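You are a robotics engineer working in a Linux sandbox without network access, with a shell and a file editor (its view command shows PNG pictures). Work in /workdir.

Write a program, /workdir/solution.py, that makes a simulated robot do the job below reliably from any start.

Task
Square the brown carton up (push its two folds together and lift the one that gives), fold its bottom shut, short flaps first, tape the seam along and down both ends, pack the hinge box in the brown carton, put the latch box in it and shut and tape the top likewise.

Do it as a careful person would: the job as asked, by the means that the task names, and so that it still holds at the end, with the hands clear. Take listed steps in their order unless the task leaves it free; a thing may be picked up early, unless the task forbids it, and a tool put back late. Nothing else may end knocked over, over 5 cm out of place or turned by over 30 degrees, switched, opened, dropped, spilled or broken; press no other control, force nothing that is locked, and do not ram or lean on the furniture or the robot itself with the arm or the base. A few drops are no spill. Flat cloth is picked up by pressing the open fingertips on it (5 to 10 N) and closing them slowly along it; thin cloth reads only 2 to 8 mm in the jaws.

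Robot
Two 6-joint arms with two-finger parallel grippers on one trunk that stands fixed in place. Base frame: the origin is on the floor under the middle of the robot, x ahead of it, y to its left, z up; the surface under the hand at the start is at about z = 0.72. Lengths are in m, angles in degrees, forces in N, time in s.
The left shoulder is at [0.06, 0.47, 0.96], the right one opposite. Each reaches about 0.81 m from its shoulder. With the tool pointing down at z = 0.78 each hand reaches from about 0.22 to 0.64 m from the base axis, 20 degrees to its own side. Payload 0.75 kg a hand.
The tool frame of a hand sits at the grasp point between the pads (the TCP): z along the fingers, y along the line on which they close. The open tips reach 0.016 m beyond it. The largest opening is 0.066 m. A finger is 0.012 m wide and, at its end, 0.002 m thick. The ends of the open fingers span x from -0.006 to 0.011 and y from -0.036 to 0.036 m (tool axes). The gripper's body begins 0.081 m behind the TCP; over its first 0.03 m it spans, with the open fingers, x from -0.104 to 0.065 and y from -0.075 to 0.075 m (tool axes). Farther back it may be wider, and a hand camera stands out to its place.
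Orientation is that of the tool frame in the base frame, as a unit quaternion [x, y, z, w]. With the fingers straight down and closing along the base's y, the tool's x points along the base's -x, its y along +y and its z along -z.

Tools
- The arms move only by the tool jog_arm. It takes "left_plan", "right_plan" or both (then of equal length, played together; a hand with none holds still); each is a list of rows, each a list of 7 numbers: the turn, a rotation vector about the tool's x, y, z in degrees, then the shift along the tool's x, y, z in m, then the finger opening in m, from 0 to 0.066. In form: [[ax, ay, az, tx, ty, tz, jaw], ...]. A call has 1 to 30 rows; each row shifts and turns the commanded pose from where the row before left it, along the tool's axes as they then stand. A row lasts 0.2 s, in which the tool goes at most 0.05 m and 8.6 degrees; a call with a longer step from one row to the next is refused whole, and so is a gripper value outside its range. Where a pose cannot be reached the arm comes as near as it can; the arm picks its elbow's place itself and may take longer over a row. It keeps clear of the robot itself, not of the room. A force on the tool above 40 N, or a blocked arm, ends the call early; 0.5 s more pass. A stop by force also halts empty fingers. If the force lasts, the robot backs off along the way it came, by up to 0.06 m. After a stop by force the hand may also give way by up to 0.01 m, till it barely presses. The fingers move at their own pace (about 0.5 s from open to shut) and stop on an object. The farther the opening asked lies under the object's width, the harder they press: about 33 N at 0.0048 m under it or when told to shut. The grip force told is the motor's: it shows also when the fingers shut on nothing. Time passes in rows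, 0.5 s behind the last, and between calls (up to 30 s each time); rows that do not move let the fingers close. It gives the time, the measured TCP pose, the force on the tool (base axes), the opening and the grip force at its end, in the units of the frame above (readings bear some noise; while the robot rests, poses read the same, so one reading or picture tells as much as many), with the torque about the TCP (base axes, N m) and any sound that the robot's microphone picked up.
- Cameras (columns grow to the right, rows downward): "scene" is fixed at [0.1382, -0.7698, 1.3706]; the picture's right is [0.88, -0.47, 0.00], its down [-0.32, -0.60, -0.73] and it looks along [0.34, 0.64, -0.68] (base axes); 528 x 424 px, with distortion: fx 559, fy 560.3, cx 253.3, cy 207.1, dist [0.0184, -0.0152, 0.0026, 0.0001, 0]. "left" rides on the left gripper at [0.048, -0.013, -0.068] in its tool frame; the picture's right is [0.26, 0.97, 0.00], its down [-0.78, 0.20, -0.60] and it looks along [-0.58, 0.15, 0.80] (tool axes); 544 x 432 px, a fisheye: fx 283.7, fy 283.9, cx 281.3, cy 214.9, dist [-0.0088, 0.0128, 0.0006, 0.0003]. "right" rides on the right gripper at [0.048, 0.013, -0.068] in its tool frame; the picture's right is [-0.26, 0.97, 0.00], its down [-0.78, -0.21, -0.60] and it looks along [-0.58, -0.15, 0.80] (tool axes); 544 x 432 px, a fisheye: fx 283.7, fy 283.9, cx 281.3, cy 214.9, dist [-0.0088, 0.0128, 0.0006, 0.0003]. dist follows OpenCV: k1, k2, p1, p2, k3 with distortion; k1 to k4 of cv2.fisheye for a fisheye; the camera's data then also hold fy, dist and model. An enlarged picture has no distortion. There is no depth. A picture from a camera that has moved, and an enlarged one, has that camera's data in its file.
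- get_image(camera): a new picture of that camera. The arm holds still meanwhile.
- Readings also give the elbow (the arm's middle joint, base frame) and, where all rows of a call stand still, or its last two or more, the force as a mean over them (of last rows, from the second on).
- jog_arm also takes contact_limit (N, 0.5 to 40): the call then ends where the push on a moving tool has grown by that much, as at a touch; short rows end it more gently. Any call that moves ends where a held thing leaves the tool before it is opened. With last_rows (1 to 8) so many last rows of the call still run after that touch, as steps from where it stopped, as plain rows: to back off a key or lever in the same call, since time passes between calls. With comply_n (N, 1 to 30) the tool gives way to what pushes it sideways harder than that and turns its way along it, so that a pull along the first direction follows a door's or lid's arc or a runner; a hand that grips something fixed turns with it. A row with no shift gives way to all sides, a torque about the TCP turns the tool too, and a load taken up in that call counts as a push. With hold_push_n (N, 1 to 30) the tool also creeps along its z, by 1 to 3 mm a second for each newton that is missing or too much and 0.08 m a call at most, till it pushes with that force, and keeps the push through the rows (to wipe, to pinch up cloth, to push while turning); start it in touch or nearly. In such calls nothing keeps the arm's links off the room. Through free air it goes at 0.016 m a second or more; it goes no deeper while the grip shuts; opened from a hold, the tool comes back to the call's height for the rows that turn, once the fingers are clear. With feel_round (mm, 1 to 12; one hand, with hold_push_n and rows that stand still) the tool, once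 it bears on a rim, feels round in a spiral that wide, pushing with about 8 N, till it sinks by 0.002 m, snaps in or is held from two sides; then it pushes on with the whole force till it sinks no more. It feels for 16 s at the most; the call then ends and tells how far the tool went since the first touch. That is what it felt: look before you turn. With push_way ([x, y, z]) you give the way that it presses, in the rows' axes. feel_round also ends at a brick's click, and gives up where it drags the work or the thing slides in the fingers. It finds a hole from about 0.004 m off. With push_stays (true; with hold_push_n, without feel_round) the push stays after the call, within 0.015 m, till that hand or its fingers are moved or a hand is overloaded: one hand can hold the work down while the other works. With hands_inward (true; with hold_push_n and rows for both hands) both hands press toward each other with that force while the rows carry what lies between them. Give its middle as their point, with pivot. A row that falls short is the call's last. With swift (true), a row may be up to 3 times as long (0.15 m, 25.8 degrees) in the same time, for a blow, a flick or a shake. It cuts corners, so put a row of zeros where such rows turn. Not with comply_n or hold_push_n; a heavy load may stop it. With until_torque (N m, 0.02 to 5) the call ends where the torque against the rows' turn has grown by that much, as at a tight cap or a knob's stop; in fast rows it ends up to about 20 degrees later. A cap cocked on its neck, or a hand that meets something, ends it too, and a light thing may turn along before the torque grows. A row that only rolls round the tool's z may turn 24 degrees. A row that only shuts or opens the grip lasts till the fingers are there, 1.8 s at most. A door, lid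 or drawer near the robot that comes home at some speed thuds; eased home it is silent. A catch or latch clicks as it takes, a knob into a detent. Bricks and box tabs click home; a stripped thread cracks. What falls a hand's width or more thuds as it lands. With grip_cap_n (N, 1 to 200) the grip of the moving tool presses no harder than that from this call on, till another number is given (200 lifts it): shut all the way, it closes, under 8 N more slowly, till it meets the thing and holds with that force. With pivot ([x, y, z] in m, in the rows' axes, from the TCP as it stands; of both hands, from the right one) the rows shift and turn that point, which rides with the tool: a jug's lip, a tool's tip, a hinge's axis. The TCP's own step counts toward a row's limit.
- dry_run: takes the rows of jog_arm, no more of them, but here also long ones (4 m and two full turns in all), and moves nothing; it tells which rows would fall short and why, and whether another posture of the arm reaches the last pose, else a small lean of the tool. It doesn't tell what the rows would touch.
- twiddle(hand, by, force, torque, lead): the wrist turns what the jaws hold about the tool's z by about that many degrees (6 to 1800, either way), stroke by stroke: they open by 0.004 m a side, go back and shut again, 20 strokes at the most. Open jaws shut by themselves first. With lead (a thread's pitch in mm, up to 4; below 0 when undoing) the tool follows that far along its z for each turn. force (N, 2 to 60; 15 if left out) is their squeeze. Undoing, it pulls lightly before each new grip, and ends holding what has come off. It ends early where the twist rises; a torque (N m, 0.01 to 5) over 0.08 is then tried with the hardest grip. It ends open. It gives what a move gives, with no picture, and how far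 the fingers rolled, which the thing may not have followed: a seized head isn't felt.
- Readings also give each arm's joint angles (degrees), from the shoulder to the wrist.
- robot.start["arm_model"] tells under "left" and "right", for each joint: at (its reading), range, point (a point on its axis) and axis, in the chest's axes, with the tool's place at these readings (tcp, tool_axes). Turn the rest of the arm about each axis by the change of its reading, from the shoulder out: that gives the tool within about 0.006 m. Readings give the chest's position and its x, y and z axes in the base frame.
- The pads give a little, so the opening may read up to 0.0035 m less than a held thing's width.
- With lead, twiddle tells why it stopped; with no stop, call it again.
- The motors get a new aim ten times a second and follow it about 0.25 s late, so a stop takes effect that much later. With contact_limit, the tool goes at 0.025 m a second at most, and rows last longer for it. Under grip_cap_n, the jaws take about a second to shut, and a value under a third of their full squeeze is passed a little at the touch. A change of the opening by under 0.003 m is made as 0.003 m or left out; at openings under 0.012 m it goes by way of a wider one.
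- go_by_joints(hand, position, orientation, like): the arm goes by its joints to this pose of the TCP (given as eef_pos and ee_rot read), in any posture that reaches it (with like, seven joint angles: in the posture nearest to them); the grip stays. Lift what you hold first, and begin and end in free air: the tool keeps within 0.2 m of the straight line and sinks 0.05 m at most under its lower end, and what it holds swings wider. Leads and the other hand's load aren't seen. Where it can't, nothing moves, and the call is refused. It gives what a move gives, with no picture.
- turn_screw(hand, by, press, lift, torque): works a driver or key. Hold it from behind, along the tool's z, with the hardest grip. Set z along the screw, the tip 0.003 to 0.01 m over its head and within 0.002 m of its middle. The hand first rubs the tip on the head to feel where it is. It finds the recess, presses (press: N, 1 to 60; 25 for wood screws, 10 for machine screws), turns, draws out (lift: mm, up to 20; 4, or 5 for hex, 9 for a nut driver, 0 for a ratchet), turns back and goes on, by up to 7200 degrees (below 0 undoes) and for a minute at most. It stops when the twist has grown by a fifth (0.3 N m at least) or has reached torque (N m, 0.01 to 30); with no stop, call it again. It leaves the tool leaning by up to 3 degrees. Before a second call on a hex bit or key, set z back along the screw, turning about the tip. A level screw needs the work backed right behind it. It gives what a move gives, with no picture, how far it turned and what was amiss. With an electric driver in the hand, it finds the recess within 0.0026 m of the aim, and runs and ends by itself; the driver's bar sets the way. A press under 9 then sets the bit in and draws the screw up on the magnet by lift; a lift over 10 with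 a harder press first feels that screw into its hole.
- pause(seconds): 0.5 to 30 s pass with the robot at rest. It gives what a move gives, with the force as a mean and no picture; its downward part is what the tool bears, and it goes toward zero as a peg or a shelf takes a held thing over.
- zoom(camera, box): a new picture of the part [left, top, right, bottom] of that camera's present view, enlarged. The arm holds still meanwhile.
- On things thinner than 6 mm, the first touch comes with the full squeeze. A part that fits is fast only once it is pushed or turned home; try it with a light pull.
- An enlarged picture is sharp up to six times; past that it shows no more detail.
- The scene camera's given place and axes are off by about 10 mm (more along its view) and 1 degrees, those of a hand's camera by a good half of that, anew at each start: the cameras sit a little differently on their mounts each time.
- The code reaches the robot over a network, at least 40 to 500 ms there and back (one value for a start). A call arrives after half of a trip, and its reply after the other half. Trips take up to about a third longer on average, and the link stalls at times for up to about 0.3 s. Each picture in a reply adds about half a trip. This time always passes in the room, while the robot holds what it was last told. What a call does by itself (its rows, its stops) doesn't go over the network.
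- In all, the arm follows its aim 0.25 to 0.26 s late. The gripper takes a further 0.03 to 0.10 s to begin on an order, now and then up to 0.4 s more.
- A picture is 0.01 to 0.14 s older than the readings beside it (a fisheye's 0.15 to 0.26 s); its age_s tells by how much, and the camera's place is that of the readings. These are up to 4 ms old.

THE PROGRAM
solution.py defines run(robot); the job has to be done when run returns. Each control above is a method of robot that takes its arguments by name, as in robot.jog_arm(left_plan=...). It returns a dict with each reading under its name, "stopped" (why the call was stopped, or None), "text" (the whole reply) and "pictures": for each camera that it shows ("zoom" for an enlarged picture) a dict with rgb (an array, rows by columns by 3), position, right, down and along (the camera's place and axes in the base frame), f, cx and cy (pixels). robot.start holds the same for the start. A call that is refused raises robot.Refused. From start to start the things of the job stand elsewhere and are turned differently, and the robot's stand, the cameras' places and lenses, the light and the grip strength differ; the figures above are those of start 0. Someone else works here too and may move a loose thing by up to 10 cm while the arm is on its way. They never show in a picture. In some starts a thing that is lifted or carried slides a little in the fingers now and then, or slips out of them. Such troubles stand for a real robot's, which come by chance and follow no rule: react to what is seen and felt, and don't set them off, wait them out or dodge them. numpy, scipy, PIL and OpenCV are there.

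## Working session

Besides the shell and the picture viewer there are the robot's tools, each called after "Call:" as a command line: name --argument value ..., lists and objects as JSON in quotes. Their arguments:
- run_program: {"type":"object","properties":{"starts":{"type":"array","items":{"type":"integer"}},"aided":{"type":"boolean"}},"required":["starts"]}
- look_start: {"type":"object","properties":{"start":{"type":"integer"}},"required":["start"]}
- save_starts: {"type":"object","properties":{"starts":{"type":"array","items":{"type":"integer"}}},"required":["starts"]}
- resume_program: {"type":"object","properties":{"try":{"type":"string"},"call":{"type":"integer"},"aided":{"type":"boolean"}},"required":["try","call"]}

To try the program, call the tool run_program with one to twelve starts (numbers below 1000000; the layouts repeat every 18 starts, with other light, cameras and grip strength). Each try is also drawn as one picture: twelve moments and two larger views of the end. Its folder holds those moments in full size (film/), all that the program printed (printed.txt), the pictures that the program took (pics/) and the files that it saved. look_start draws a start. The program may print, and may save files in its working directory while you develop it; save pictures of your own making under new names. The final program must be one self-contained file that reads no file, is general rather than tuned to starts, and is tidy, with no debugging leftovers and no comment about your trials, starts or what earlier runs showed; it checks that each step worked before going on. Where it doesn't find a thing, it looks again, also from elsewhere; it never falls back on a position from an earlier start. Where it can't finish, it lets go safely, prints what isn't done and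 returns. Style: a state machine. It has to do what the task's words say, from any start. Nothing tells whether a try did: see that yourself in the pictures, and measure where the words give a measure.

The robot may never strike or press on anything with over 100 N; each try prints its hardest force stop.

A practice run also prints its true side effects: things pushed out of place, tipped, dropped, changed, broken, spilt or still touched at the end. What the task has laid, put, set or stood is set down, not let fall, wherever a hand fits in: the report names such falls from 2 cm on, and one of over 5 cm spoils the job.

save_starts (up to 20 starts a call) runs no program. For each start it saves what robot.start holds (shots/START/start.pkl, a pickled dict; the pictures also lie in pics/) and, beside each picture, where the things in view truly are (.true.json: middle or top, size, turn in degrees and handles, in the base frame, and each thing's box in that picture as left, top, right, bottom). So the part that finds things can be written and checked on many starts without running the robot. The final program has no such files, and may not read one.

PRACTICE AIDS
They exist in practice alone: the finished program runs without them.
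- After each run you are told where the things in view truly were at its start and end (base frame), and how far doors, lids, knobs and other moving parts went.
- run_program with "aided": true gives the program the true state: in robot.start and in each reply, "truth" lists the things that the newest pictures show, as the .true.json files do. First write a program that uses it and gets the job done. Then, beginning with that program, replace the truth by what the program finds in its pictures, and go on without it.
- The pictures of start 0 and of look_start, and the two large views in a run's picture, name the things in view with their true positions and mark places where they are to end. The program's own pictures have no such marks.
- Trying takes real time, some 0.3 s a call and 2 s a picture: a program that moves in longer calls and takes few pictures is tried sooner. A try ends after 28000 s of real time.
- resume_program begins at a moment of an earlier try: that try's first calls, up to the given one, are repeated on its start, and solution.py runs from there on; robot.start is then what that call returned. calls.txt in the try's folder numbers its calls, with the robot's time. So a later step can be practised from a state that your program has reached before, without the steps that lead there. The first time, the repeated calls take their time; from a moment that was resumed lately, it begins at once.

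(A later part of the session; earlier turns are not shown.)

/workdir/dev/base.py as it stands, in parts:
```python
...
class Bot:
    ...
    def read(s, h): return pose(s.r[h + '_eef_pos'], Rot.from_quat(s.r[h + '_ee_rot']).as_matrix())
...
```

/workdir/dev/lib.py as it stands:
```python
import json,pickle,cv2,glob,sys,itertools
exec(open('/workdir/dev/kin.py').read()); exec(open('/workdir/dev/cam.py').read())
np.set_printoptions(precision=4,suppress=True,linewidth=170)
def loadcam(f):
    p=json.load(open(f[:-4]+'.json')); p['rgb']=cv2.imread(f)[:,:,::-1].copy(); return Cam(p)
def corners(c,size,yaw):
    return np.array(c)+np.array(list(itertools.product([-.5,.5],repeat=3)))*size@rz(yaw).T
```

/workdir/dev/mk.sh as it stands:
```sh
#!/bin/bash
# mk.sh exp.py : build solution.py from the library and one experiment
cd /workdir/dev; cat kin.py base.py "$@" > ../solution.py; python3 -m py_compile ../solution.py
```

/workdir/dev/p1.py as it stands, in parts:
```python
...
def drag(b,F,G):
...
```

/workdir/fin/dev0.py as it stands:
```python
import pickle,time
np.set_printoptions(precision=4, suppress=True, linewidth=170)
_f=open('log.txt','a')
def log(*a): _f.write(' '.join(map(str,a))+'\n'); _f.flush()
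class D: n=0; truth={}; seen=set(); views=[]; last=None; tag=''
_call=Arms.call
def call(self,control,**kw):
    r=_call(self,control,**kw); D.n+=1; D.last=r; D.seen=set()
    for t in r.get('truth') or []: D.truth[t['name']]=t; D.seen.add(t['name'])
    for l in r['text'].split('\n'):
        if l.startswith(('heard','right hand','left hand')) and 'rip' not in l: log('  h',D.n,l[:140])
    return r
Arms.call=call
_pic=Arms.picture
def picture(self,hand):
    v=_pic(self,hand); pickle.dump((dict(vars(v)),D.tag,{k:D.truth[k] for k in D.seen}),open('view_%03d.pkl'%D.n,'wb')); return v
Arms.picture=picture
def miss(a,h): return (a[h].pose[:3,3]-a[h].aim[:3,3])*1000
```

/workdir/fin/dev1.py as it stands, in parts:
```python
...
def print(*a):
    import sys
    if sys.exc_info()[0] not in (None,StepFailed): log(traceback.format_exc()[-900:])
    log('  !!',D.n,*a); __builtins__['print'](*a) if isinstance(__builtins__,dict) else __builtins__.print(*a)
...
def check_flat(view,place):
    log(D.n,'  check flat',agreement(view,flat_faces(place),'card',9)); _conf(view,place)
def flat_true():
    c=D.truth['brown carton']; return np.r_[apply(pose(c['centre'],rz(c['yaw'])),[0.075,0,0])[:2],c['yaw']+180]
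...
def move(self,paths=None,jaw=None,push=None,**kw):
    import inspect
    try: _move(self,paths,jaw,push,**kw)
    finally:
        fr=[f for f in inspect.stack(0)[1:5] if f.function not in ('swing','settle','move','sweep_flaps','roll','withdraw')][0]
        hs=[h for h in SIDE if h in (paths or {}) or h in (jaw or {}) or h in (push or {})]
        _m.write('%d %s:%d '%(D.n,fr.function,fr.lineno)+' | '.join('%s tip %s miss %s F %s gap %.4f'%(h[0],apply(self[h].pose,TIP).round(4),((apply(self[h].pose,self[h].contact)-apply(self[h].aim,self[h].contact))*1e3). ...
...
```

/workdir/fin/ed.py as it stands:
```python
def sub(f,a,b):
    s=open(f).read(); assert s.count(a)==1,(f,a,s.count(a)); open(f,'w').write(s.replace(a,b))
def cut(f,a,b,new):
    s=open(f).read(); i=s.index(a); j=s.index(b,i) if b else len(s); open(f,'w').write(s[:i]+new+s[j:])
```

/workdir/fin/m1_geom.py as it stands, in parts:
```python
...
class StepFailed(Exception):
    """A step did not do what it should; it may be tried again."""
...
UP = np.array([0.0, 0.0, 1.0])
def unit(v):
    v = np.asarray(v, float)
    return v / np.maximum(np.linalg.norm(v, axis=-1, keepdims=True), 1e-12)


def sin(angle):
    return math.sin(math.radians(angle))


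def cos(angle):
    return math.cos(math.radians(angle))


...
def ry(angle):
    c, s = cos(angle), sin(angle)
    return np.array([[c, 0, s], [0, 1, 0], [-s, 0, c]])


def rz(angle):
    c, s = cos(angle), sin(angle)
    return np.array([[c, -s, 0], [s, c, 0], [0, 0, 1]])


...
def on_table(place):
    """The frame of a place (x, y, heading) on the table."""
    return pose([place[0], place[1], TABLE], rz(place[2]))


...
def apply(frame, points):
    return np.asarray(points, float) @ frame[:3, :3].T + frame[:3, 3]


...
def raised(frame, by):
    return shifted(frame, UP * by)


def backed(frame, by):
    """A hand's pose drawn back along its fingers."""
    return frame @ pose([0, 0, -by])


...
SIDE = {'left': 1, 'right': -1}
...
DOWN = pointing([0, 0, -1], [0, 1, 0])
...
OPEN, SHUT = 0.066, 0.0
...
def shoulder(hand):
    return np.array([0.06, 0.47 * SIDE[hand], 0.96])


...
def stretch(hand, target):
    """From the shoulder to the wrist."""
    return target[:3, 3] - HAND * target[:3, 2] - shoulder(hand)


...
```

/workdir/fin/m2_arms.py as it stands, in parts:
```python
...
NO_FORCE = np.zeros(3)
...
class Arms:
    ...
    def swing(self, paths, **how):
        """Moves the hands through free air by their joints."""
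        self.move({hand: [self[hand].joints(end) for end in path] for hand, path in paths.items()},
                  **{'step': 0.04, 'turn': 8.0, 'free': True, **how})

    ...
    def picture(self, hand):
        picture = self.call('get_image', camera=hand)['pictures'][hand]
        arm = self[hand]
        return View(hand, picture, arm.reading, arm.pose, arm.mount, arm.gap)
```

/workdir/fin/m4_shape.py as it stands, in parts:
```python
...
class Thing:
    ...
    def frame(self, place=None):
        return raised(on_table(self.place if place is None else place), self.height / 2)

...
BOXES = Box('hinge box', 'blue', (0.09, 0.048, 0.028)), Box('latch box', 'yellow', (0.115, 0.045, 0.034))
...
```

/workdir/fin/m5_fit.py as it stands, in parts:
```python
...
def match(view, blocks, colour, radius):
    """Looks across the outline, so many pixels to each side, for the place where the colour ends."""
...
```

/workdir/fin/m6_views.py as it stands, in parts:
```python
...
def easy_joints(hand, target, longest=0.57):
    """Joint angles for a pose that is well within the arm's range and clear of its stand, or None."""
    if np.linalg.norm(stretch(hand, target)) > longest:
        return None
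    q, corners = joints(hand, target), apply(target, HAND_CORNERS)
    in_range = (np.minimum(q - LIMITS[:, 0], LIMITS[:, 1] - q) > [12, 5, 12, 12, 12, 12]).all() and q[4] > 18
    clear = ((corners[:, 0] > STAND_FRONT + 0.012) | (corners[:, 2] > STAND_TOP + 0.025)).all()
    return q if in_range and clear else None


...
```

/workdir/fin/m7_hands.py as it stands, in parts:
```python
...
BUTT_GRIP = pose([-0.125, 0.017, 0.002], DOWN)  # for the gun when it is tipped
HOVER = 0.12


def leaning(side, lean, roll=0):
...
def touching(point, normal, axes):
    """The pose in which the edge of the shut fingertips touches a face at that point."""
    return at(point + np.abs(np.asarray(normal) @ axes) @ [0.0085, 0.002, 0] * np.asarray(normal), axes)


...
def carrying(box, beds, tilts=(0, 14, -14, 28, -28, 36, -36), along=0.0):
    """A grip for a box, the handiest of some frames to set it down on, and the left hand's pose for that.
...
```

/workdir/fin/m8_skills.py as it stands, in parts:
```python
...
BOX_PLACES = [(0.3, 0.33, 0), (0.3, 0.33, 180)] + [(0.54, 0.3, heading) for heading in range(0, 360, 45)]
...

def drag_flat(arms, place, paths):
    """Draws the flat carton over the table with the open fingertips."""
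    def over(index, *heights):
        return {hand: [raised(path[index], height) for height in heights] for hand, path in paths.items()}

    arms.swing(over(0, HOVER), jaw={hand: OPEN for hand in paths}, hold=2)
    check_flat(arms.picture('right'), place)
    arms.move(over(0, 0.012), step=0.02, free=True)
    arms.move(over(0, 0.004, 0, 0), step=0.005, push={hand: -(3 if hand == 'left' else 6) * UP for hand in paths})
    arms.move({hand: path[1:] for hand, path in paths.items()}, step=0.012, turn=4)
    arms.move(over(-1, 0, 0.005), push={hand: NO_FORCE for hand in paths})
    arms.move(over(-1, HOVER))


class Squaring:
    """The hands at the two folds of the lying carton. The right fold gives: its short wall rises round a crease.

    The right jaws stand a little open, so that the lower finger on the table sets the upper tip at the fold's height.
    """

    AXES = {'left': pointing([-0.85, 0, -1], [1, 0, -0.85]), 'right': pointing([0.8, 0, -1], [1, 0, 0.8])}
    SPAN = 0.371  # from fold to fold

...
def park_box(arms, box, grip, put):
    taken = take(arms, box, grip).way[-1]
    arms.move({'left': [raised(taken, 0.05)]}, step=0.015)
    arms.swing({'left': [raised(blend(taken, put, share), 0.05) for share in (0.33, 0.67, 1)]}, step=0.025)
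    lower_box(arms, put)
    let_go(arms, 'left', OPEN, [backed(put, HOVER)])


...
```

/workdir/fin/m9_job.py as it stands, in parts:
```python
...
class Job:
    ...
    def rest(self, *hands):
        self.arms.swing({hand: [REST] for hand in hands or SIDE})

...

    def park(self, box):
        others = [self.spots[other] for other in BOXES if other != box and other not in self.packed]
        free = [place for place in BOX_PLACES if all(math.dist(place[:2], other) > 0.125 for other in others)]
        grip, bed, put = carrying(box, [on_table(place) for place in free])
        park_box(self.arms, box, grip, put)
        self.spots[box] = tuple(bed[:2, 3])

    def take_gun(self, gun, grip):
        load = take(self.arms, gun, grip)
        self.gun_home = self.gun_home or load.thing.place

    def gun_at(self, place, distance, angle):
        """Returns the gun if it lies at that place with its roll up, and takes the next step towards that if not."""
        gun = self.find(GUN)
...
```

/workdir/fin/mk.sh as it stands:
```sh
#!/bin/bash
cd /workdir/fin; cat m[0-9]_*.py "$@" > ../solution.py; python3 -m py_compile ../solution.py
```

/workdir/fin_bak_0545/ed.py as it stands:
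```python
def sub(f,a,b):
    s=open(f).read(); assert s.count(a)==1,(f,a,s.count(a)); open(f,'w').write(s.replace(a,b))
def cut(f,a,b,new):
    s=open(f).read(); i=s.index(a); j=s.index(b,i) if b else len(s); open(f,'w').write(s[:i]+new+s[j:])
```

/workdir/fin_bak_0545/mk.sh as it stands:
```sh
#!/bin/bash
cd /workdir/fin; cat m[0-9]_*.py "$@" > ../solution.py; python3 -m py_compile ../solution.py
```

```bash
cd /workdir/fin; export OMP_NUM_THREADS=1; python3 - <<'E'
from ed import *
s=open('m7_hands.py').read()
s=s.rstrip('\n')+'''


def nudging(box):
    """The path on which the shut left fingertips slide a box, by its top, toward where it can be gripped."""
    top = apply(box.frame(), UP * box.height / 2)
    way, outward = unit(np.append(HANDY - top[:2], 0)), top - shoulder('left')
    heading = math.degrees(math.atan2(outward[1], outward[0]))
    for lean, roll in itertools.product((0, 15, -15, 30, -30, 40, 46, 52, 58), (0, 90, -90)):
        axes = rz(heading) @ ry(-lean) @ DOWN @ rz(roll)
        path = [touching(top + way * along, UP, axes) for along in np.linspace(-0.004, 0.08, 7)]
        if all(easy_joints('left', end, 0.597) is not None for end in (backed(path[0], HOVER), *path)):
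            return path
    raise StepFailed(f'the {box.name} is out of reach')


'''
s=s.replace("HOVER = 0.12\n","HOVER = 0.12\nHANDY = np.array([0.42, 0.22])  # a box lying about here can be gripped however it is turned\n")
open('m7_hands.py','w').write(s)
E
cat > t19.py <<'E'
from lib import *
beds=[on_table(p) for p in BOX_PLACES[::2]]
b=BOXES[1]
xs=eval(sys.argv[1]); ys=eval(sys.argv[2])
print('     ',*['%5.2f'%y for y in ys])
for x in xs:
    o=[]
    for y in ys:
        s=''
        for h in (0,45,90,135):
            bb=replace(b,place=(x,y,h))
            if x-abs(cos(h))*0.0575-abs(sin(h))*0.0225<0.168: s+=' '; continue
            try: carrying(bb,beds); s+='.'
            except StepFailed:
                try: nudging(bb); s+='n'
                except StepFailed: s+='X'
        o.append(' '+s)
    print('%5.2f'%x,*o,flush=True)
E
(timeout 500 python3 t19.py "[0.195,0.21,0.23,0.26]" "np.arange(-0.05,0.43,0.06)" > /tmp/n1.txt &); timeout 500 python3 t19.py "[0.4,0.5,0.56,0.6,0.63,0.66,0.69]" "np.arange(-0.14,0.2,0.04)"; sleep 5; cat /tmp/n1.txt
```

```text
      -0.14 -0.10 -0.06 -0.02  0.02  0.06  0.10  0.14  0.18
 0.40  XX..  ....  ....  ....  ....  ....  ....  ....  ....
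 0.50  XXXX  XXXX  .X..  ....  ....  ....  ....  ....  ....
 0.56  XXXX  XXXX  XXXX  .X..  .n..  ....  ....  ....  ....
 0.60  XXXX  XXXX  XXXX  XXXX  .X..  .n..  ....  ....  ....
 0.63  XXXX  XXXX  XXXX  XXXX  XXXX  .X..  .n..  ....  ....
 0.66  XXXX  XXXX  XXXX  XXXX  XXXX  XXXX  XXXX  .n..  ....
 0.69  XXXX  XXXX  XXXX  XXXX  XXXX  XXXX  XXXX  XXXX  .XX.
      -0.05  0.01  0.07  0.13  0.19  0.25  0.31  0.37
 0.20    X     X     X     X     X     X     X     X Traceback (most recent call last):
  File "/workdir/fin/t19.py", line 13, in <module>
    try: carrying(bb,beds); s+='.'
         ~~~~~~~~^^^^^^^^^
  File "/workdir/fin/m7_hands.py", line 153, in carrying
    raise StepFailed(f'the {box.name} is out of reach')
lib.StepFailed: the latch box is out of reach

During handling of the above exception, another exception occurred:

Traceback (most recent call last):
  File "/workdir/fin/t19.py", line 15, in <module>
    try: nudging(bb); s+='n'
         ~~~~~~~^^^^
  File "/workdir/fin/m7_hands.py", line 165, in nudging
    if all(easy_joints('left', end, 0.597) is not None for end in (backed(path[0], HOVER), *path)):
       ~~~^^^^^^^^^^^^^^^^^^^^^^^^^^^^^^^^^^^^^^^^^^^^^^^^^^^^^^^^^^^^^^^^^^^^^^^^^^^^^^^^^^^^^^^^
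  File "/workdir/fin/m7_hands.py", line 165, in <genexpr>
    if all(easy_joints('left', end, 0.597) is not None for end in (backed(path[0], HOVER), *path)):
           ~~~~~~~~~~~^^^^^^^^^^^^^^^^^^^^
  File "/workdir/fin/m6_views.py", line 27, in easy_joints
    q, corners = joints(hand, target), apply(target, HAND_CORNERS)
                 ~~~~~~^^^^^^^^^^^^^^
  File "/workdir/fin/m1_geom.py", line 167, in joints
    at_shoulder = math.degrees(math.acos((UPPER_ARM ** 2 + d * d - FOREARM ** 2) / (2 * UPPER_ARM * d)))
                               ~~~~~~~~~^^^^^^^^^^^^^^^^^^^^^^^^^^^^^^^^^^^^^^^^^^^^^^^^^^^^^^^^^^^^^^^
ValueError: math domain error
```

```bash
cd /workdir/fin; export OMP_NUM_THREADS=1; python3 - <<'E'
from ed import *
cut('m7_hands.py',"def nudging(box):",None,'''def nudging(box):
    """The path on which the shut left fingertips slide a box, by its top, toward where it can be gripped.

    It begins and ends above the box. The hand leans no more than it must: out to a far box, or back to a near one.
    """
    def reaching(point, heading, roll):
        targets = (touching(point, UP, rz(heading) @ ry(-lean) @ rz(roll) @ DOWN) for lean in range(0, 61, 2))
        return next((target for target in targets if easy_joints('left', target, 0.597) is not None), None)

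    top = apply(box.frame(), UP * box.height / 2)
    way, outward = unit(np.append(HANDY - top[:2], 0)), top - shoulder('left')
    points = [top + way * along for along in np.linspace(-0.004, 0.08, 7)]
    for heading, roll in ((math.degrees(math.atan2(outward[1], outward[0])), 0), (180, 90), (180, 180)):
        path = [reaching(point, heading, roll) for point in (points[0] + UP * HOVER, *points, points[-1] + UP * HOVER)]
        if all(target is not None for target in path):
            return path
    raise StepFailed(f'the {box.name} is out of reach')


''')
sub('m6_views.py',"if np.linalg.norm(stretch(hand, target)) > longest:","if not 0.05 < np.linalg.norm(stretch(hand, target)) <= longest:")
E
sed -i "s/try: nudging(bb); s+='n'/try: p=nudging(bb); s+=str(int(np.degrees(np.arccos(-p[1][2,2]))\/\/10))/" t19.py
(timeout 500 python3 t19.py "[0.195,0.21,0.23,0.26]" "np.arange(-0.05,0.43,0.06)" > /tmp/n1.txt &); timeout 500 python3 t19.py "[0.4,0.5,0.56,0.6,0.63,0.66,0.69]" "np.arange(-0.14,0.2,0.04)"; sleep 5; cat /tmp/n1.txt
```

```text
      -0.14 -0.10 -0.06 -0.02  0.02  0.06  0.10  0.14  0.18
 0.40  33..  ....  ....  ....  ....  ....  ....  ....  ....
 0.50  XXXX  4444  .3..  ....  ....  ....  ....  ....  ....
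 0.56  XXXX  XXXX  XXXX  .3..  .2..  ....  ....  ....  ....
 0.60  XXXX  XXXX  XXXX  XXXX  .3..  .2..  ....  ....  ....
 0.63  XXXX  XXXX  XXXX  XXXX  XXXX  .3..  .2..  ....  ....
 0.66  XXXX  XXXX  XXXX  XXXX  XXXX  XXXX  3333  .2..  ....
 0.69  XXXX  XXXX  XXXX  XXXX  XXXX  XXXX  XXXX  4444  .33.
      -0.05  0.01  0.07  0.13  0.19  0.25  0.31  0.37
 0.20    1     1     1     1     1     1     1     1 
 0.21    1     4     4     4     4     4     4     4 
 0.23  ....  ....  ....  ....  ....  ....  ....  ....
 0.26  ....  ....  ....  ....  ....  ....  ....  ....
```

```bash
cd /workdir/fin; export OMP_NUM_THREADS=1; python3 - <<'E'
from ed import *
cut('m7_hands.py',"def nudging(box):",None,'''def nudging(box):
    """A hand, and the path on which its shut fingertips slide a box by its top toward where it can be gripped.

    The hand leans no more than it must: outward to a far box, or back to one that lies by the arms' stand.
    """
    def reaching(hand, point, heading, roll):
        for lean in range(0, 61, 2):
            target = touching(point, UP, rz(heading) @ ry(-lean) @ rz(roll) @ DOWN)
            if all(easy_joints(hand, raised(target, up), 0.597) is not None for up in (0, HOVER)):
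                return target
        return None

    for along, hand in itertools.product((0, 0.02, -0.02, 0.04, -0.04), SIDE):
        top = apply(box.frame(), [along, 0, box.height / 2])
        way, outward = unit(np.append(HANDY - top[:2], 0)), top - shoulder(hand)
        for heading, roll in ((math.degrees(math.atan2(outward[1], outward[0])), 0), (180, 180)):
            path = [reaching(hand, top + way * by, heading, roll) for by in np.linspace(-0.003, 0.07, 7)]
            if all(target is not None for target in path):
                return hand, path
    raise StepFailed(f'the {box.name} is out of reach')


''')
cut('m8_skills.py',"def drag_flat(arms, place, paths):","class Squaring:",'''def drag(arms, paths, forces):
    """From above, presses the fingertips on a thing with these forces and draws it over the table."""
    def over(index, *heights):
        return {hand: [raised(path[index], height) for height in heights] for hand, path in paths.items()}

    arms.move(over(0, 0.012), step=0.02, free=True)
    arms.move(over(0, 0.004, 0, 0), step=0.005, push={hand: -forces[hand] * UP for hand in paths})
    arms.move({hand: path[1:] for hand, path in paths.items()}, step=0.012, turn=4)
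    arms.move(over(-1, 0, 0.005), push={hand: NO_FORCE for hand in paths})
    arms.move(over(-1, HOVER))


def drag_flat(arms, place, paths):
    arms.swing({hand: [raised(path[0], HOVER)] for hand, path in paths.items()}, jaw=dict.fromkeys(paths, OPEN), hold=2)
    check_flat(arms.picture('right'), place)
    drag(arms, paths, {'left': 3, 'right': 6})


def nudge_box(arms, hand, path):
    arms.swing({hand: [raised(path[0], HOVER)]}, jaw={hand: SHUT}, hold=2)
    drag(arms, {hand: path}, {hand: 5})


''')
sub('m9_job.py',"""        grip, bed, put = carrying(box, [on_table(place) for place in free])
        park_box(self.arms, box, grip, put)
        self.spots[box] = tuple(bed[:2, 3])
""","""        try:
            grip, bed, put = carrying(box, [on_table(place) for place in free])
        except StepFailed:
            self.rest()
            nudge_box(self.arms, *nudging(box))
            self.rest()
        else:
            park_box(self.arms, box, grip, put)
            self.spots[box] = tuple(bed[:2, 3])
""")
sub('m9_job.py',"    def park(self, box):\n","    def park(self, box):\n        \"\"\"Sets a box down out of the carton's way. One that cannot be gripped is first drawn nearer.\"\"\"\n")
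E
sed -i "s/try: p=nudging(bb); s+=.*/try: hh,p=nudging(bb); s+=hh[0]/" t19.py
(timeout 500 python3 t19.py "[0.195,0.21]" "np.arange(-0.05,0.43,0.06)" > /tmp/n1.txt &); timeout 500 python3 t19.py "[0.5,0.56,0.6,0.63,0.66,0.69]" "np.arange(-0.14,0.2,0.04)"; sleep 5; cat /tmp/n1.txt; sed -n 150,175p dev1.py
```

```text
      -0.14 -0.10 -0.06 -0.02  0.02  0.06  0.10  0.14  0.18
 0.50  rrrr  llll  .l..  ....  ....  ....  ....  ....  ....
 0.56  rrrr  rrrr  rrrr  .l..  .l..  ....  ....  ....  ....
 0.60  rrrr  rrrr  rrrr  rrrr  .l..  .l..  ....  ....  ....
 0.63  rrrr  rrrr  rrrr  rrrl  lrll  .l..  .l..  ....  ....
 0.66  rrrr  rrrr  rrrr  rrXX  lXXl  llll  llll  .l..  ....
 0.69  rrrr  rrrr  rrXX  XXXX  XXXX  lXXl  llll  llll  .ll.
      -0.05  0.01  0.07  0.13  0.19  0.25  0.31  0.37
 0.20    l     l     l     l     l     l     l     l 
 0.21    l     l     l     l     l     l     l     l 
    p,D.G,D.truth=S; vars(self).update(vars(rich(p))); self.arms.robot=robot; D.n=n
Job.__init__=init
_run=run
def run(robot):
    import resource
    try: _run(robot); log('peak MB',resource.getrusage(0).ru_maxrss//1024,'cpu',time.process_time())
    except Exception: log(traceback.format_exc()); print(traceback.format_exc()[-300:])

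_lf=locate_flat
def locate_flat(view,expected):
    p=_lf(view,expected); o=''
    if D.truth: T=D.G@on_table(flat_true()); o='err %.1f %.1f %.1f'%(*((p[:2]-T[:2,3])*1e3),wrap(p[2]-np.degrees(np.arctan2(T[1,0],T[0,0]))))
    log(D.n,'  flat',np.round(p,3),'expected',np.round(expected,3),o); return p

_pry=Squaring.pry
def pry(self):
    try: return _pry(self)
    finally: log(D.n,'  pry radius %.4f'%np.linalg.norm(self.tip('right')-self.crease),'shear',D.truth and D.truth['brown carton left wall']['now'])
Squaring.pry=pry
```

```bash
cd /workdir/runs; sed -n '392,445p' 091_start102/calls.txt | awk '{printf "%s:%s%s ",$1,$2,substr($4,1,1)}'; echo; sed -n '360,400p' 091_start104/calls.txt | awk '{printf "%s:%s%s ",$1,$2,substr($4,1,1)}'; echo; sed -n '370,425p' 091_start108/calls.txt | awk '{printf "%s:%s%s ",$1,$2,substr($4,1,1)}'; echo; ls 091_start102/pics/*.png | tail -22 | xargs -n1 basename | tr '\n' ' '; echo;  ls 091_start104/pics/*.png | tail -32 | xargs -n1 basename | tr '\n' ' '; cat /workdir/mont.py
```

```text
392:786.0g 393:789.4j 394:791.4j 395:791.4g 396:798.1j 397:798.1g 398:799.9j 399:800.9j 400:800.9g 401:803.1j 402:804.8j 403:804.9g 404:807.0j 405:809.3j 406:815.1j 407:815.1g 408:821.3j 409:823.3j 410:827.5j 411:828.2j 412:829.0j 413:829.7j 414:830.5j 415:831.3j 416:832.8j 417:838.4j 418:839.2j 419:842.3j 420:844.1j 421:850.7j 422:853.0j 423:854.6j 424:861.2j 425:864.5j 426:869.1j 427:870.1j 428:870.9j 429:871.6j 430:872.4j 431:873.7j 432:875.1j 433:880.1j 434:881.8j 435:888.4j 436:891.0j 437:892.5j 438:893.5j 439:895.1p 440:895.9j 441:897.2j 442:900.2j 443:901.2j 444:904.5j 445:906.0j 
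360:866.6j 361:867.0g 362:867.5g 363:870.2j 364:872.3j 365:874.0j 366:875.5j 367:876.8j 368:881.3j 369:882.6j 370:884.6j 371:886.8j 372:890.5j 373:891.1g 374:891.6g 375:895.5j 376:897.8j 377:898.2g 378:905.2j 379:905.6g 380:907.9j 381:909.2j 382:909.6g 383:912.2j 384:914.8j 385:915.2g 386:917.2j 387:920.1j 388:926.2j 389:926.7g 390:933.4j 391:935.8j 392:939.7j 393:941.6p 394:942.8j 395:945.3j 396:947.3j 397:953.1j 398:956.6j 399:958.5j 400:959.9j 
370:758.7j 371:762.2j 372:762.3g 373:762.4g 374:765.9j 375:767.9j 376:768.1g 377:774.6j 378:774.7g 379:776.7j 380:777.7j 381:777.8g 382:780.0j 383:782.0j 384:782.2g 385:783.8j 386:786.2j 387:792.1j 388:792.2g 389:798.4j 390:800.4j 391:804.6j 392:805.5j 393:806.3j 394:807.2j 395:808.8j 396:814.4j 397:815.2j 398:818.7j 399:820.5j 400:827.1j 401:829.4j 402:831.0j 403:837.6j 404:841.0j 405:845.7j 406:846.7j 407:847.5j 408:848.4j 409:849.2j 410:850.0j 411:851.6j 412:853.0j 413:858.3j 414:860.1j 415:866.7j 416:869.5j 417:871.1p 418:872.0j 419:873.4j 420:875.8j 421:881.3j 422:885.1j 423:885.2g 424:885.4g 425:889.3j 
382_left.png 385_left.png 388_left.png 404_left.png 405_right.png 415_left.png 416_right.png 427_left.png 428_right.png 439_left.png 440_right.png 443_right.png 445_right.png 448_right.png 452_right.png 456_right.png 502_left.png 503_right.png 506_right.png 508_right.png 511_right.png 520_right.png 
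389_left.png 390_right.png 400_left.png 401_right.png 412_left.png 413_right.png 424_left.png 425_right.png 429_right.png 431_right.png 434_right.png 437_right.png 441_right.png 458_left.png 459_right.png 462_right.png 464_right.png 466_right.png 470_right.png 478_left.png 479_right.png 482_right.png 484_right.png 487_right.png 490_right.png 495_right.png 532_left.png 533_right.png 536_right.png 538_right.png 542_right.png 550_right.png import sys,cv2,numpy as np
def mont(files,out,cols=3,w=528,label=True):
    ims=[]
    for f in files:
        i=cv2.imread(f) if isinstance(f,str) else f
        s=w/max(i.shape[1],1); i=cv2.resize(i,(w,int(i.shape[0]*s)),interpolation=cv2.INTER_AREA if s<1 else cv2.INTER_CUBIC)
        if label and isinstance(f,str): cv2.putText(i,'/'.join(f.split('/')[-1:])[:-4],(4,14),0,0.5,(0,255,255),1)
        ims.append(i)
    rows=[]
    for r in range(0,len(ims),cols):
        row=ims[r:r+cols]; h=max(i.shape[0] for i in row)
        row=[np.pad(i,((0,h-i.shape[0]),(0,0),(0,0))) for i in row]
        while len(row)<cols: row.append(np.zeros_like(row[0]))
        rows.append(np.hstack(row))
    cv2.imwrite(out,np.vstack(rows))
if __name__=='__main__':
    mont(sys.argv[4:],sys.argv[1],int(sys.argv[2]),int(sys.argv[3]))
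```

```bash
cd /workdir/fin; cat > x9.py <<'E'
_rp=roller_push
def roller_push(arm,way):
    r=_rp(arm,way); log(D.n,'   push %.1f gap %.1f'%(r,arm.gap*1e3)); return r
_tg=Job.take_gun
def take_gun(self,gun,grip):
    _tg(self,gun,grip); log(D.n,'   grasp',D.last['right_grasp_force'])
Job.take_gun=take_gun
_nb=nudge_box
def nudge_box(arms,hand,path):
    log(D.n,'  !! nudge',hand,'lean %.0f'%np.degrees(np.arccos(-path[0][2,2]))); _nb(arms,hand,path)
E
python3 - <<'E'
from ed import *
sub('dev1.py',"    if D.truth: T=D.G@on_table(flat_true()); o='err","    if p is None: log(D.n,'  flat None'); return p\n    if D.truth: T=D.G@on_table(flat_true()); o='err")
E
./mk.sh dev0.py dev1.py x9.py
```

```text
(no output)
```

Call:
run_program --starts '[100,102,104,108]' --aided true

```text
start 100: the program ran to its end; ended at 916 s after 453 calls; force stops 0; side effects: none; picture: runs/092_start100/film.png
truly, at the start (base frame, m): brown carton middle [0.312, -0.051, 0.722], turned -81.0 degrees; hinge box middle [0.292, 0.144, 0.734], turned 69.0 degrees; brown carton inside top [0.273, -0.058, 0.798], turned -81.0 degrees; latch box middle [0.577, 0.053, 0.737], turned -109.0 degrees; brown carton left top flap middle [0.386, -0.004, 0.728], turned to 0.0 degrees (shut 90.0, open 0.0); brown carton left wall middle [0.307, -0.017, 0.728], turned to 2.0 degrees (shut 90.0, open 0.0); brown carton front top flap middle [0.395, -0.038, 0.722], turned to 0.0 degrees (shut 90.0, open 0.0); brown carton back wall middle [0.335, -0.2, 0.731], turned to 178.0 degrees (shut 90.0, open 0.0); brown carton back top flap middle [0.418, -0.187, 0.731], turned to 0.0 degrees (shut 90.0, open 0.0); brown carton left bottom flap middle [0.228, -0.029, 0.728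], turned to 0.0 degrees (shut 90.0, open 0.0); brown carton back bottom flap middle [0.252, -0.212, 0.731], turned to 0.0 degrees (shut 90.0, open 0.0); brown carton front bottom flap middle [0.229, -0.064, 0.722], turned to 0.0 degrees (shut 90.0, open 0.0); leaflet middle [0.716, -0.256, 0.853], turned -89.0 degrees
truly, at the end (base frame, m): brown carton middle [0.412, -0.08, 0.767], turned -46.0 degrees; brown carton right top flap middle [0.407, -0.187, 0.809], turned to 90.0 degrees (shut 90.0, open 0.0); brown carton right wall middle [0.434, -0.214, 0.767], turned to 89.7 degrees (shut 90.0, open 0.0); brown carton back top flap middle [0.329, -0.16, 0.813], turned to 90.2 degrees (shut 90.0, open 0.0); brown carton back wall middle [0.301, -0.187, 0.767], turned to 90.3 degrees (shut 90.0, open 0.0); red tape gun middle [0.419, -0.591, 0.749], turned 1.0 degrees; brown carton front top flap middle [0.384, -0.106, 0.813], turned to 90.3 degrees (shut 90.0, open 0.0); brown carton left top flap middle [0.305, -0.08, 0.809], turned to 90.0 degrees (shut 90.0, open 0.0); leaflet middle [0.716, -0.256, 0.853], turned -89.0 degrees; brown carton left wall middle [0.279, -0.053, 0.767], turned to 89.7 degrees (shut 90.0, open 0.0)
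truly, parts that move: brown carton left top flap turns from 90 (shut) to 0 (open) degrees: 0 at the start, 0 to 144 on the way, 90 at the end; brown carton left wall turns from 90 (shut) to 0 (open) degrees: 2 at the start, 2 to 135 on the way, 89.7 at the end; brown carton front top flap turns from 90 (shut) to 0 (open) degrees: 0 at the start, -74.1 to 90.8 on the way, 90.3 at the end; brown carton back wall turns from 90 (shut) to 0 (open) degrees: 178 at the start, 45 to 178 on the way, 90.3 at the end; brown carton back top flap turns from 90 (shut) to 0 (open) degrees: 0 at the start, -75.5 to 90.8 on the way, 90.2 at the end; brown carton left bottom flap turns from 90 (shut) to 0 (open) degrees: 0 at the start, 0 to 144.5 on the way, 89.7 at the end; brown carton back bottom flap turns from 90 (shut) to 0 (open) degrees: 0 at the start, -50.1 to 90.7 on the way, 90 at the end; brown carton front bottom flap turns from 90 (shut) to 0 (open) degrees: 0 at the start, -41.8 to 90.6 on the way, 90 at the end
While making room: the hinge box is not where it was.

start 102: the program ran to its end; ended at 940 s after 460 calls; force stops 0; side effects: none; picture: runs/092_start102/film.png
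truly, at the start (base frame, m): brown carton middle [0.458, -0.233, 0.722], turned -72.0 degrees; hinge box middle [0.377, 0.107, 0.734], turned -113.0 degrees; brown carton inside top [0.42, -0.245, 0.798], turned -72.0 degrees; latch box middle [0.337, -0.033, 0.737], turned -12.0 degrees; brown carton back bottom flap middle [0.424, -0.401, 0.731], turned to 0.0 degrees (shut 90.0, open 0.0); brown carton right bottom flap middle [0.438, -0.434, 0.724], turned to -0.0 degrees (shut 90.0, open 0.0); brown carton back wall middle [0.504, -0.376, 0.731], turned to 178.0 degrees (shut 90.0, open 0.0); red tape gun middle [0.453, -0.624, 0.749], turned 22.0 degrees; brown carton back top flap middle [0.584, -0.35, 0.731], turned to 0.0 degrees (shut 90.0, open 0.0); brown carton front bottom flap middle [0.378, -0.259, 0.722], turned to 0.0 degrees (shut 90.0, open 0.0); brown carton left bottom flap middle [0.371, -0.224, 0.728], turned to 0.0 degrees (shut 90.0, open 0.0); brown carton left wall middle [0.447, -0.2, 0.728], turned to 2.0 degrees (shut 90.0, open 0.0); brown carton front top flap middle [0.538, -0.207, 0.722], turned to 0.0 degrees (shut 90.0, open 0.0); brown carton left top flap middle [0.523, -0.175, 0.728], turned to 0.0 degrees (shut 90.0, open 0.0); leaflet middle [0.759, -0.228, 0.853], turned -81.0 degrees
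truly, at the end (base frame, m): brown carton middle [0.417, -0.082, 0.767], turned -47.0 degrees; brown carton right top flap middle [0.411, -0.188, 0.809], turned to 90.0 degrees (shut 90.0, open 0.0); brown carton right wall middle [0.437, -0.216, 0.767], turned to 89.9 degrees (shut 90.0, open 0.0); brown carton back top flap middle [0.333, -0.16, 0.813], turned to 90.1 degrees (shut 90.0, open 0.0); brown carton back wall middle [0.305, -0.186, 0.767], turned to 90.1 degrees (shut 90.0, open 0.0); red tape gun middle [0.449, -0.622, 0.749], turned 23.0 degrees; brown carton front top flap middle [0.389, -0.108, 0.813], turned to 90.3 degrees (shut 90.0, open 0.0); brown carton back bottom flap middle [0.333, -0.16, 0.722], turned to 90.0 degrees (shut 90.0, open 0.0); brown carton left top flap middle [0.311, -0.08, 0.809], turned to 90.0 degrees (shut 90.0, open 0.0); brown carton left wall middle [0.285, -0.052, 0.767], turned to 89.9 degrees (shut 90.0, open 0.0)
truly, parts that move: brown carton back bottom flap turns from 90 (shut) to 0 (open) degrees: 0 at the start, -50.7 to 90.8 on the way, 90 at the end; brown carton right bottom flap turns from 90 (shut) to 0 (open) degrees: -0 at the start, -0 to 144.3 on the way, 89.7 at the end; brown carton back wall turns from 90 (shut) to 0 (open) degrees: 178 at the start, 45 to 178 on the way, 90.1 at the end; brown carton back top flap turns from 90 (shut) to 0 (open) degrees: 0 at the start, -76 to 90.9 on the way, 90.1 at the end; brown carton front bottom flap turns from 90 (shut) to 0 (open) degrees: 0 at the start, -38.8 to 90.8 on the way, 90 at the end; brown carton left bottom flap turns from 90 (shut) to 0 (open) degrees: 0 at the start, 0 to 144.2 on the way, 89.7 at the end; brown carton left wall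 turns from 90 (shut) to 0 (open) degrees: 2 at the start, 2 to 135 on the way, 89.9 at the end; brown carton front top flap turns from 90 (shut) to 0 (open) degrees: 0 at the start, -74.7 to 90.9 on the way, 90.3 at the end

start 104: the program ran to its end; ended at 1096 s after 455 calls; force stops 0; side effects: none; picture: runs/092_start104/film.png
truly, at the start (base frame, m): brown carton middle [0.387, -0.128, 0.722], turned -86.0 degrees; hinge box middle [0.328, 0.206, 0.734], turned 45.0 degrees; brown carton inside top [0.348, -0.131, 0.798], turned -86.0 degrees; latch box middle [0.457, 0.115, 0.737], turned 118.0 degrees; brown carton back wall middle [0.397, -0.278, 0.731], turned to 178.0 degrees (shut 90.0, open 0.0); brown carton back bottom flap middle [0.313, -0.283, 0.731], turned to 0.0 degrees (shut 90.0, open 0.0); brown carton back top flap middle [0.481, -0.272, 0.731], turned to 0.0 degrees (shut 90.0, open 0.0); brown carton right wall middle [0.399, -0.313, 0.724], turned to 2.0 degrees (shut 90.0, open 0.0); brown carton right bottom flap middle [0.32, -0.318, 0.724], turned to -0.0 degrees (shut 90.0, open 0.0); brown carton right top flap middle [0.479, -0.308, 0.724], turned to -0.0 degrees (shut 90.0, open 0.0); brown carton left wall middle [0.385, -0.093, 0.728], turned to 2.0 degrees (shut 90.0, open 0.0); brown carton front bottom flap middle [0.304, -0.134, 0.722], turned to 0.0 degrees (shut 90.0, open 0.0); brown carton left bottom flap middle [0.305, -0.098, 0.728], turned to 0.0 degrees (shut 90.0, open 0.0); brown carton front top flap middle [0.471, -0.123, 0.722], turned to 0.0 degrees (shut 90.0, open 0.0); brown carton left top flap middle [0.465, -0.088, 0.728], turned to 0.0 degrees (shut 90.0, open 0.0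); red tape gun middle [0.502, -0.526, 0.749], turned 20.0 degrees
truly, at the end (base frame, m): brown carton middle [0.417, -0.083, 0.767], turned -48.0 degrees; brown carton right top flap middle [0.41, -0.189, 0.809], turned to 90.0 degrees (shut 90.0, open 0.0); brown carton right wall middle [0.436, -0.217, 0.767], turned to 89.8 degrees (shut 90.0, open 0.0); brown carton back top flap middle [0.332, -0.161, 0.813], turned to 90.2 degrees (shut 90.0, open 0.0); red tape gun middle [0.498, -0.53, 0.749], turned 20.0 degrees; brown carton back wall middle [0.304, -0.187, 0.767], turned to 90.2 degrees (shut 90.0, open 0.0); brown carton front top flap middle [0.389, -0.109, 0.813], turned to 90.3 degrees (shut 90.0, open 0.0); brown carton left top flap middle [0.311, -0.08, 0.809], turned to 90.0 degrees (shut 90.0, open 0.0); brown carton left wall middle [0.285, -0.052, 0.767], turned to 89.8 degrees (shut 90.0, open 0.0)
truly, parts that move: brown carton back wall turns from 90 (shut) to 0 (open) degrees: 178 at the start, 45 to 178 on the way, 90.2 at the end; brown carton back bottom flap turns from 90 (shut) to 0 (open) degrees: 0 at the start, -48.2 to 90.6 on the way, 90 at the end; brown carton back top flap turns from 90 (shut) to 0 (open) degrees: 0 at the start, -78.1 to 90.9 on the way, 90.2 at the end; brown carton right wall turns from 90 (shut) to 0 (open) degrees: 2 at the start, 2 to 135 on the way, 89.8 at the end; brown carton right bottom flap turns from 90 (shut) to 0 (open) degrees: -0 at the start, -0 to 144.3 on the way, 89.7 at the end; brown carton right top flap turns from 90 (shut) to 0 (open) degrees: -0 at the start, -0 to 144.1 on the way, 90 at the end; brown carton left wall turns from 90 (shut) to 0 (open) degrees: 2 at the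 start, 2 to 135 on the way, 89.8 at the end; brown carton front bottom flap turns from 90 (shut) to 0 (open) degrees: 0 at the start, -42 to 90.6 on the way, 90 at the end
While making room: the latch box is not where it was.

start 108: the program ran to its end; ended at 919 s after 441 calls; force stops 0; side effects: none; picture: runs/092_start108/film.png
truly, at the start (base frame, m): brown carton middle [0.32, -0.135, 0.722], turned -90.0 degrees; hinge box middle [0.394, 0.201, 0.734], turned -170.0 degrees; brown carton inside top [0.28, -0.135, 0.798], turned -90.0 degrees; latch box middle [0.444, 0.1, 0.737], turned 175.0 degrees; brown carton back top flap middle [0.404, -0.285, 0.731], turned to 0.0 degrees (shut 90.0, open 0.0); brown carton right top flap middle [0.4, -0.32, 0.724], turned to -0.0 degrees (shut 90.0, open 0.0); brown carton front top flap middle [0.404, -0.135, 0.722], turned to 0.0 degrees (shut 90.0, open 0.0); brown carton back wall middle [0.32, -0.285, 0.731], turned to 178.0 degrees (shut 90.0, open 0.0); brown carton left top flap middle [0.4, -0.1, 0.728], turned to 0.0 degrees (shut 90.0, open 0.0); brown carton right wall middle [0.32, -0.32, 0.724], turned to 2.0 degrees (shut 90.0, open 0.0); brown carton left wall middle [0.32, -0.1, 0.728], turned to 2.0 degrees (shut 90.0, open 0.0); leaflet middle [0.699, -0.21, 0.853], turned -90.0 degrees; brown carton back bottom flap middle [0.236, -0.285, 0.731], turned to 0.0 degrees (shut 90.0, open 0.0); brown carton right bottom flap middle [0.24, -0.32, 0.724], turned to -0.0 degrees (shut 90.0, open 0.0); brown carton front bottom flap middle [0.236, -0.135, 0.722], turned to 0.0 degrees (shut 90.0, open 0.0); brown carton left bottom flap middle [0.24, -0.1, 0.728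], turned to 0.0 degrees (shut 90.0, open 0.0)
truly, at the end (base frame, m): brown carton middle [0.411, -0.084, 0.767], turned -47.0 degrees; brown carton right top flap middle [0.405, -0.19, 0.809], turned to 90.0 degrees (shut 90.0, open 0.0); red tape gun middle [0.355, -0.556, 0.749], turned 10.0 degrees; brown carton right wall middle [0.431, -0.218, 0.767], turned to 90.0 degrees (shut 90.0, open 0.0); brown carton back top flap middle [0.326, -0.162, 0.813], turned to 90.2 degrees (shut 90.0, open 0.0); brown carton back wall middle [0.298, -0.188, 0.767], turned to 90.0 degrees (shut 90.0, open 0.0); brown carton front top flap middle [0.383, -0.11, 0.813], turned to 90.3 degrees (shut 90.0, open 0.0); brown carton left top flap middle [0.305, -0.082, 0.809], turned to 90.0 degrees (shut 90.0, open 0.0); brown carton left wall middle [0.279, -0.054, 0.767], turned to 90.0 degrees (shut 90.0, open 0.0); leaflet middle [0.699, -0.21, 0.853], turned -90.0 degrees
truly, parts that move: brown carton back top flap turns from 90 (shut) to 0 (open) degrees: 0 at the start, -75.9 to 90.9 on the way, 90.2 at the end; brown carton right top flap turns from 90 (shut) to 0 (open) degrees: -0 at the start, -0 to 144.1 on the way, 90 at the end; brown carton front top flap turns from 90 (shut) to 0 (open) degrees: 0 at the start, -77 to 90.9 on the way, 90.3 at the end; brown carton back wall turns from 90 (shut) to 0 (open) degrees: 178 at the start, 45 to 178 on the way, 90 at the end; brown carton left top flap turns from 90 (shut) to 0 (open) degrees: 0 at the start, 0 to 144.1 on the way, 90 at the end; brown carton right wall turns from 90 (shut) to 0 (open) degrees: 2 at the start, 2 to 135 on the way, 90 at the end; brown carton left wall turns from 90 (shut) to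 0 (open) degrees: 2 at the start, 2 to 135 on the way, 90 at the end; brown carton back bottom flap turns from 90 (shut) to 0 (open) degrees: 0 at the start, -50.8 to 90.7 on the way, 90 at the end
```

```bash
cd /workdir/fin; cat > t20.py <<'E'
import glob,re,collections,numpy as np
R=collections.defaultdict(list)
for f in glob.glob('/workdir/runs/09[02]_*/moves.txt')+glob.glob('/workdir/runs/08[89]_*/moves.txt'):
    prev=None;k=0
    for l in open(f):
        m=re.match(r'(\d+) (\w+):(\d+) ',l); fn=m[2]
        if fn in('roll_end',): key=fn
        else:
            k=k+1 if fn==prev else 0; prev=fn; key=f'{fn}.{k}'
        for h,F in re.findall(r'([lr]) tip .*? F \[(.*?)\]',l):
            R[key,h].append((np.linalg.norm([float(x) for x in F.split()]),f.split('/')[-2],m[1],F))
for k,v in sorted(R.items(),key=lambda kv:-max(kv[1])[0])[:22]:
    a=np.array([x[0] for x in v]); print(k,len(a),np.percentile(a,[50,90,100]).round(),*max(v)[1:])
E
python3 t20.py; grep -A12 -E "run_tape" ../runs/092_start104/moves.txt | head -34 | tr -s ' ' | cut -c1-170
```

```text
('fold_longs.4', 'r') 43 [23. 27. 29.] 092_start102 372 -10. -15.  23.
('roll_end', 'r') 447 [21. 26. 28.] 088_start16 241 -7. 27. -4.
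('drag_flat.2', 'l') 17 [19. 25. 28.] 088_start16 77 -17.  19.  12.
('lower_box.5', 'l') 83 [14. 22. 28.] 088_start13 57 -11.   6.  25.
('clamp.5', 'l') 109 [10. 25. 27.] 092_start104 383 -12.  24.   1.
('run_tape.1', 'l') 43 [23. 25. 27.] 090_start24 544 -3.  6. 26.
('tour.2', 'l') 46 [15. 25. 27.] 088_start27 112 -19.  17.  -8.
('fold_longs.4', 'l') 43 [23. 25. 26.] 089_start21 388  1.  4. 26.
('run_tape.8', 'l') 43 [20. 22. 26.] 088_start12 497 -9. 14. 20.
('clamp.3', 'l') 109 [17. 22. 26.] 090_start24 340 -12.  23.  -1.
('drag_flat.0', 'l') 21 [18. 23. 26.] 089_start45 92 -12.  23.  -0.
('drag_flat.3', 'r') 26 [21. 25. 26.] 090_start24 88  -7. -16.  19.
('tour.5', 'r') 23 [23. 25. 26.] 092_start104 141 -12. -22.  -5.
('drag.1', 'l') 4 [21. 25. 25.] 092_start100 92 -10.  18.  15.
('clamp.6', 'l') 109 [11. 21. 25.] 088_start14 411 -11.  22.   6.
('tour.2', 'r') 46 [19. 23. 25.] 092_start100 134 -19. -15.  -4.
('drag.2', 'r') 5 [23. 24. 24.] 092_start102 81  -7. -16.  17.
('take.2', 'l') 99 [ 5. 15. 24.] 092_start102 56 -12.  21.   2.
('park_box.0', 'l') 48 [10. 14. 24.] 089_start45 54  20. -11.  -8.
('view.2', 'l') 17 [15. 18. 24.] 090_start24 52   8. -22.   6.
('tour.0', 'l') 46 [20. 22. 23.] 089_start31 2 -21.  10.  -3.
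('clamp.3', 'r') 109 [17. 21. 23.] 088_start16 261 23.  0.  1.
236 run_tape:1555 l tip [ 0.3426 -0.1132 0.9603] miss [-0.4 0.2 -3.9] F [-6. 16. -1.] gap 0.0659
237 run_tape:1556 l tip [ 0.3445 -0.1148 0.8895] miss [ 1.5 -1.4 -6.7] F [-2. -1. 23.] gap 0.0653
238 run_tape:1558 r tip [ 0.5395 -0.3152 0.9597] miss [ 1.5 -1.9 -1.1] F [16. -2. -6.] gap 0.0218
239 roll_end:1550 r tip [ 0.5356 -0.312 0.9589] miss [-0.1 -0.7 -0.8] F [19. -4. -6.] gap 0.0218
240 roll_end:1550 r tip [ 0.5343 -0.3107 0.9589] miss [ 0.6 -2. -1.1] F [19. -6. -5.] gap 0.0218
241 roll_end:1550 r tip [ 0.5326 -0.3095 0.9598] miss [ 1.8 -3.2 -1.1] F [20. -6. -6.] gap 0.0221
242 roll_end:1550 r tip [ 0.5312 -0.3083 0.9597] miss [ 2.9 -4.4 -1.8] F [17. -5. -5.] gap 0.0221
243 roll_end:1553 r tip [ 0.5297 -0.3072 0.9836] miss [ 0.2 -4.3 -4.6] F [ 4. -4. -12.] gap 0.0224
244 run_tape:1560 r tip [ 0.4694 -0.2389 1.065 ] miss [ 0.6 -1.9 -1.5] F [14. 4. 0.] gap 0.0218
245 run_tape:1561 r tip [ 0.469 -0.2385 1.0633] miss [ 3.6 -2.4 0.3] F [8. 2. 6.] gap 0.0218
246 run_tape:1562 r tip [ 0.418 -0.1818 1.0705] miss [ 1.2 -0.5 0.2] F [10. 6. 8.] gap 0.0218
247 run_tape:1563 l tip [ 0.3374 -0.1067 0.9405] miss [ 1.1 -0.8 1.4] F [ 5. -11. -3.] gap 0.0659
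249 run_tape:1565 l tip [ 0.3714 -0.0625 0.9286] miss [ 0.2 -1.5 -0.5] F [-14. 13. -1.] gap 0.0000
250 run_tape:1566 l tip [ 0.3689 -0.0602 0.8899] miss [-2.3 0.7 -6.2] F [ 3. 0. 17.] gap 0.0000
252 run_tape:1567 r tip [0.2547 0.0019 1.0543] miss [ 7.6 -5.9 -1.8] F [ 2. -15. -1.] gap 0.0218
253 run_tape:1568 r tip [0.2028 0.0576 0.9956] miss [ 3.5 -3.1 -4. ] F [-0. 5. 0.] gap 0.0218
254 roll_end:1550 r tip [0.2058 0.0532 0.9944] miss [ 3. -4.5 -3. ] F [-6. 23. -4.] gap 0.0221
255 roll_end:1550 r tip [0.207 0.0511 0.9955] miss [ 2.3 -4.3 -1.9] F [-7. 24. -5.] gap 0.0221
256 roll_end:1550 r tip [0.2084 0.049 0.995 ] miss [ 1.5 -4. -2.6] F [-6. 24. -5.] gap 0.0221
257 roll_end:1550 r tip [0.2098 0.0473 0.9954] miss [ 0.8 -2.7 -2.7] F [-7. 24. -4.] gap 0.0224
258 roll_end:1550 r tip [0.2111 0.0453 0.9958] miss [-0.2 -2.3 -2.6] F [-7. 24. -4.] gap 0.0224
259 roll_end:1550 r tip [0.2133 0.0432 0.9956] miss [ 0. -2.2 -2.8] F [-7. 24. -4.] gap 0.0227
260 roll_end:1550 r tip [0.2136 0.0417 0.9956] miss [-1.8 -0.5 -3.5] F [-8. 25. -5.] gap 0.0230
261 roll_end:1553 r tip [0.2146 0.0415 0.9738] miss [-0.4 -0.6 -3.2] F [-6. 7. 2.] gap 0.0230
262 run_tape:1570 r tip [0.2032 0.0575 0.9803] miss [ 3.8 -3.6 -3.6] F [ 0. 2. -8.] gap 0.0227
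263 run_tape:1571 r tip [ 0.2808 -0.032 1.157 ] miss [-0. -3.1 -5.1] F [ -1. 1. -12.] gap 0.0221
264 run_tape:1574 l tip [ 0.391 -0.0116 0.9769] miss [-0.2 -0.7 0.8] F [-2. 2. -7.] gap 0.0000
265 put_back:1463 r tip [ 0.4072 -0.5679 0.9762] miss [0.5 1.7 0.6] F [10. -5. -2.] gap 0.0218
266 put_back:1464 r tip [ 0.4079 -0.571 0.7553] miss [ 1.2 -1.4 2.3] F [-5. 3. 4.] gap 0.0218
267 put_back:1465 r tip [ 0.4106 -0.5714 0.7388] miss [ 3.8 -1.8 3.8] F [-5. 2. 6.] gap 0.0218
268 put_back:1467 r tip [ 0.409 -0.5701 0.7356] miss [ 2.2 -0.5 0.6] F [-5. 4. 5.] gap 0.0218
269 let_go:1455 r tip [ 0.4093 -0.5698 0.7355] miss [ 2.6 -0.2 0.5] F [-4. 2. 5.] gap 0.0598
270 let_go:1456 r tip [ 0.3869 -0.5727 0.8922] miss [-0.1 -0.2 -2.8] F [-2. -1. -6.] gap 0.0598
271 rest:1616 r tip [ 0.3599 -0.4029 0.9801] miss [ 0.4 -1.6 -4.3] F [-8. -3. -5.] gap 0.0598
```

```bash
cd /workdir; cat > solution.py <<'E'
import numpy as np
def run(robot):
    s=robot.start
    print(s.get('stopped'))
    for k in s:
        if k.startswith(('left_','right_')): print(k,s[k])
    r=robot.get_image(camera='right'); r=robot.get_image(camera='left'); r=robot.get_image(camera='scene')
    for t in r.get('truth') or []:
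        if 'gun' in t['name'] or t['name']=='brown carton': print(t['name'],t['centre'],t['yaw'],t['tilt'])
E
```

```text
(no output)
```

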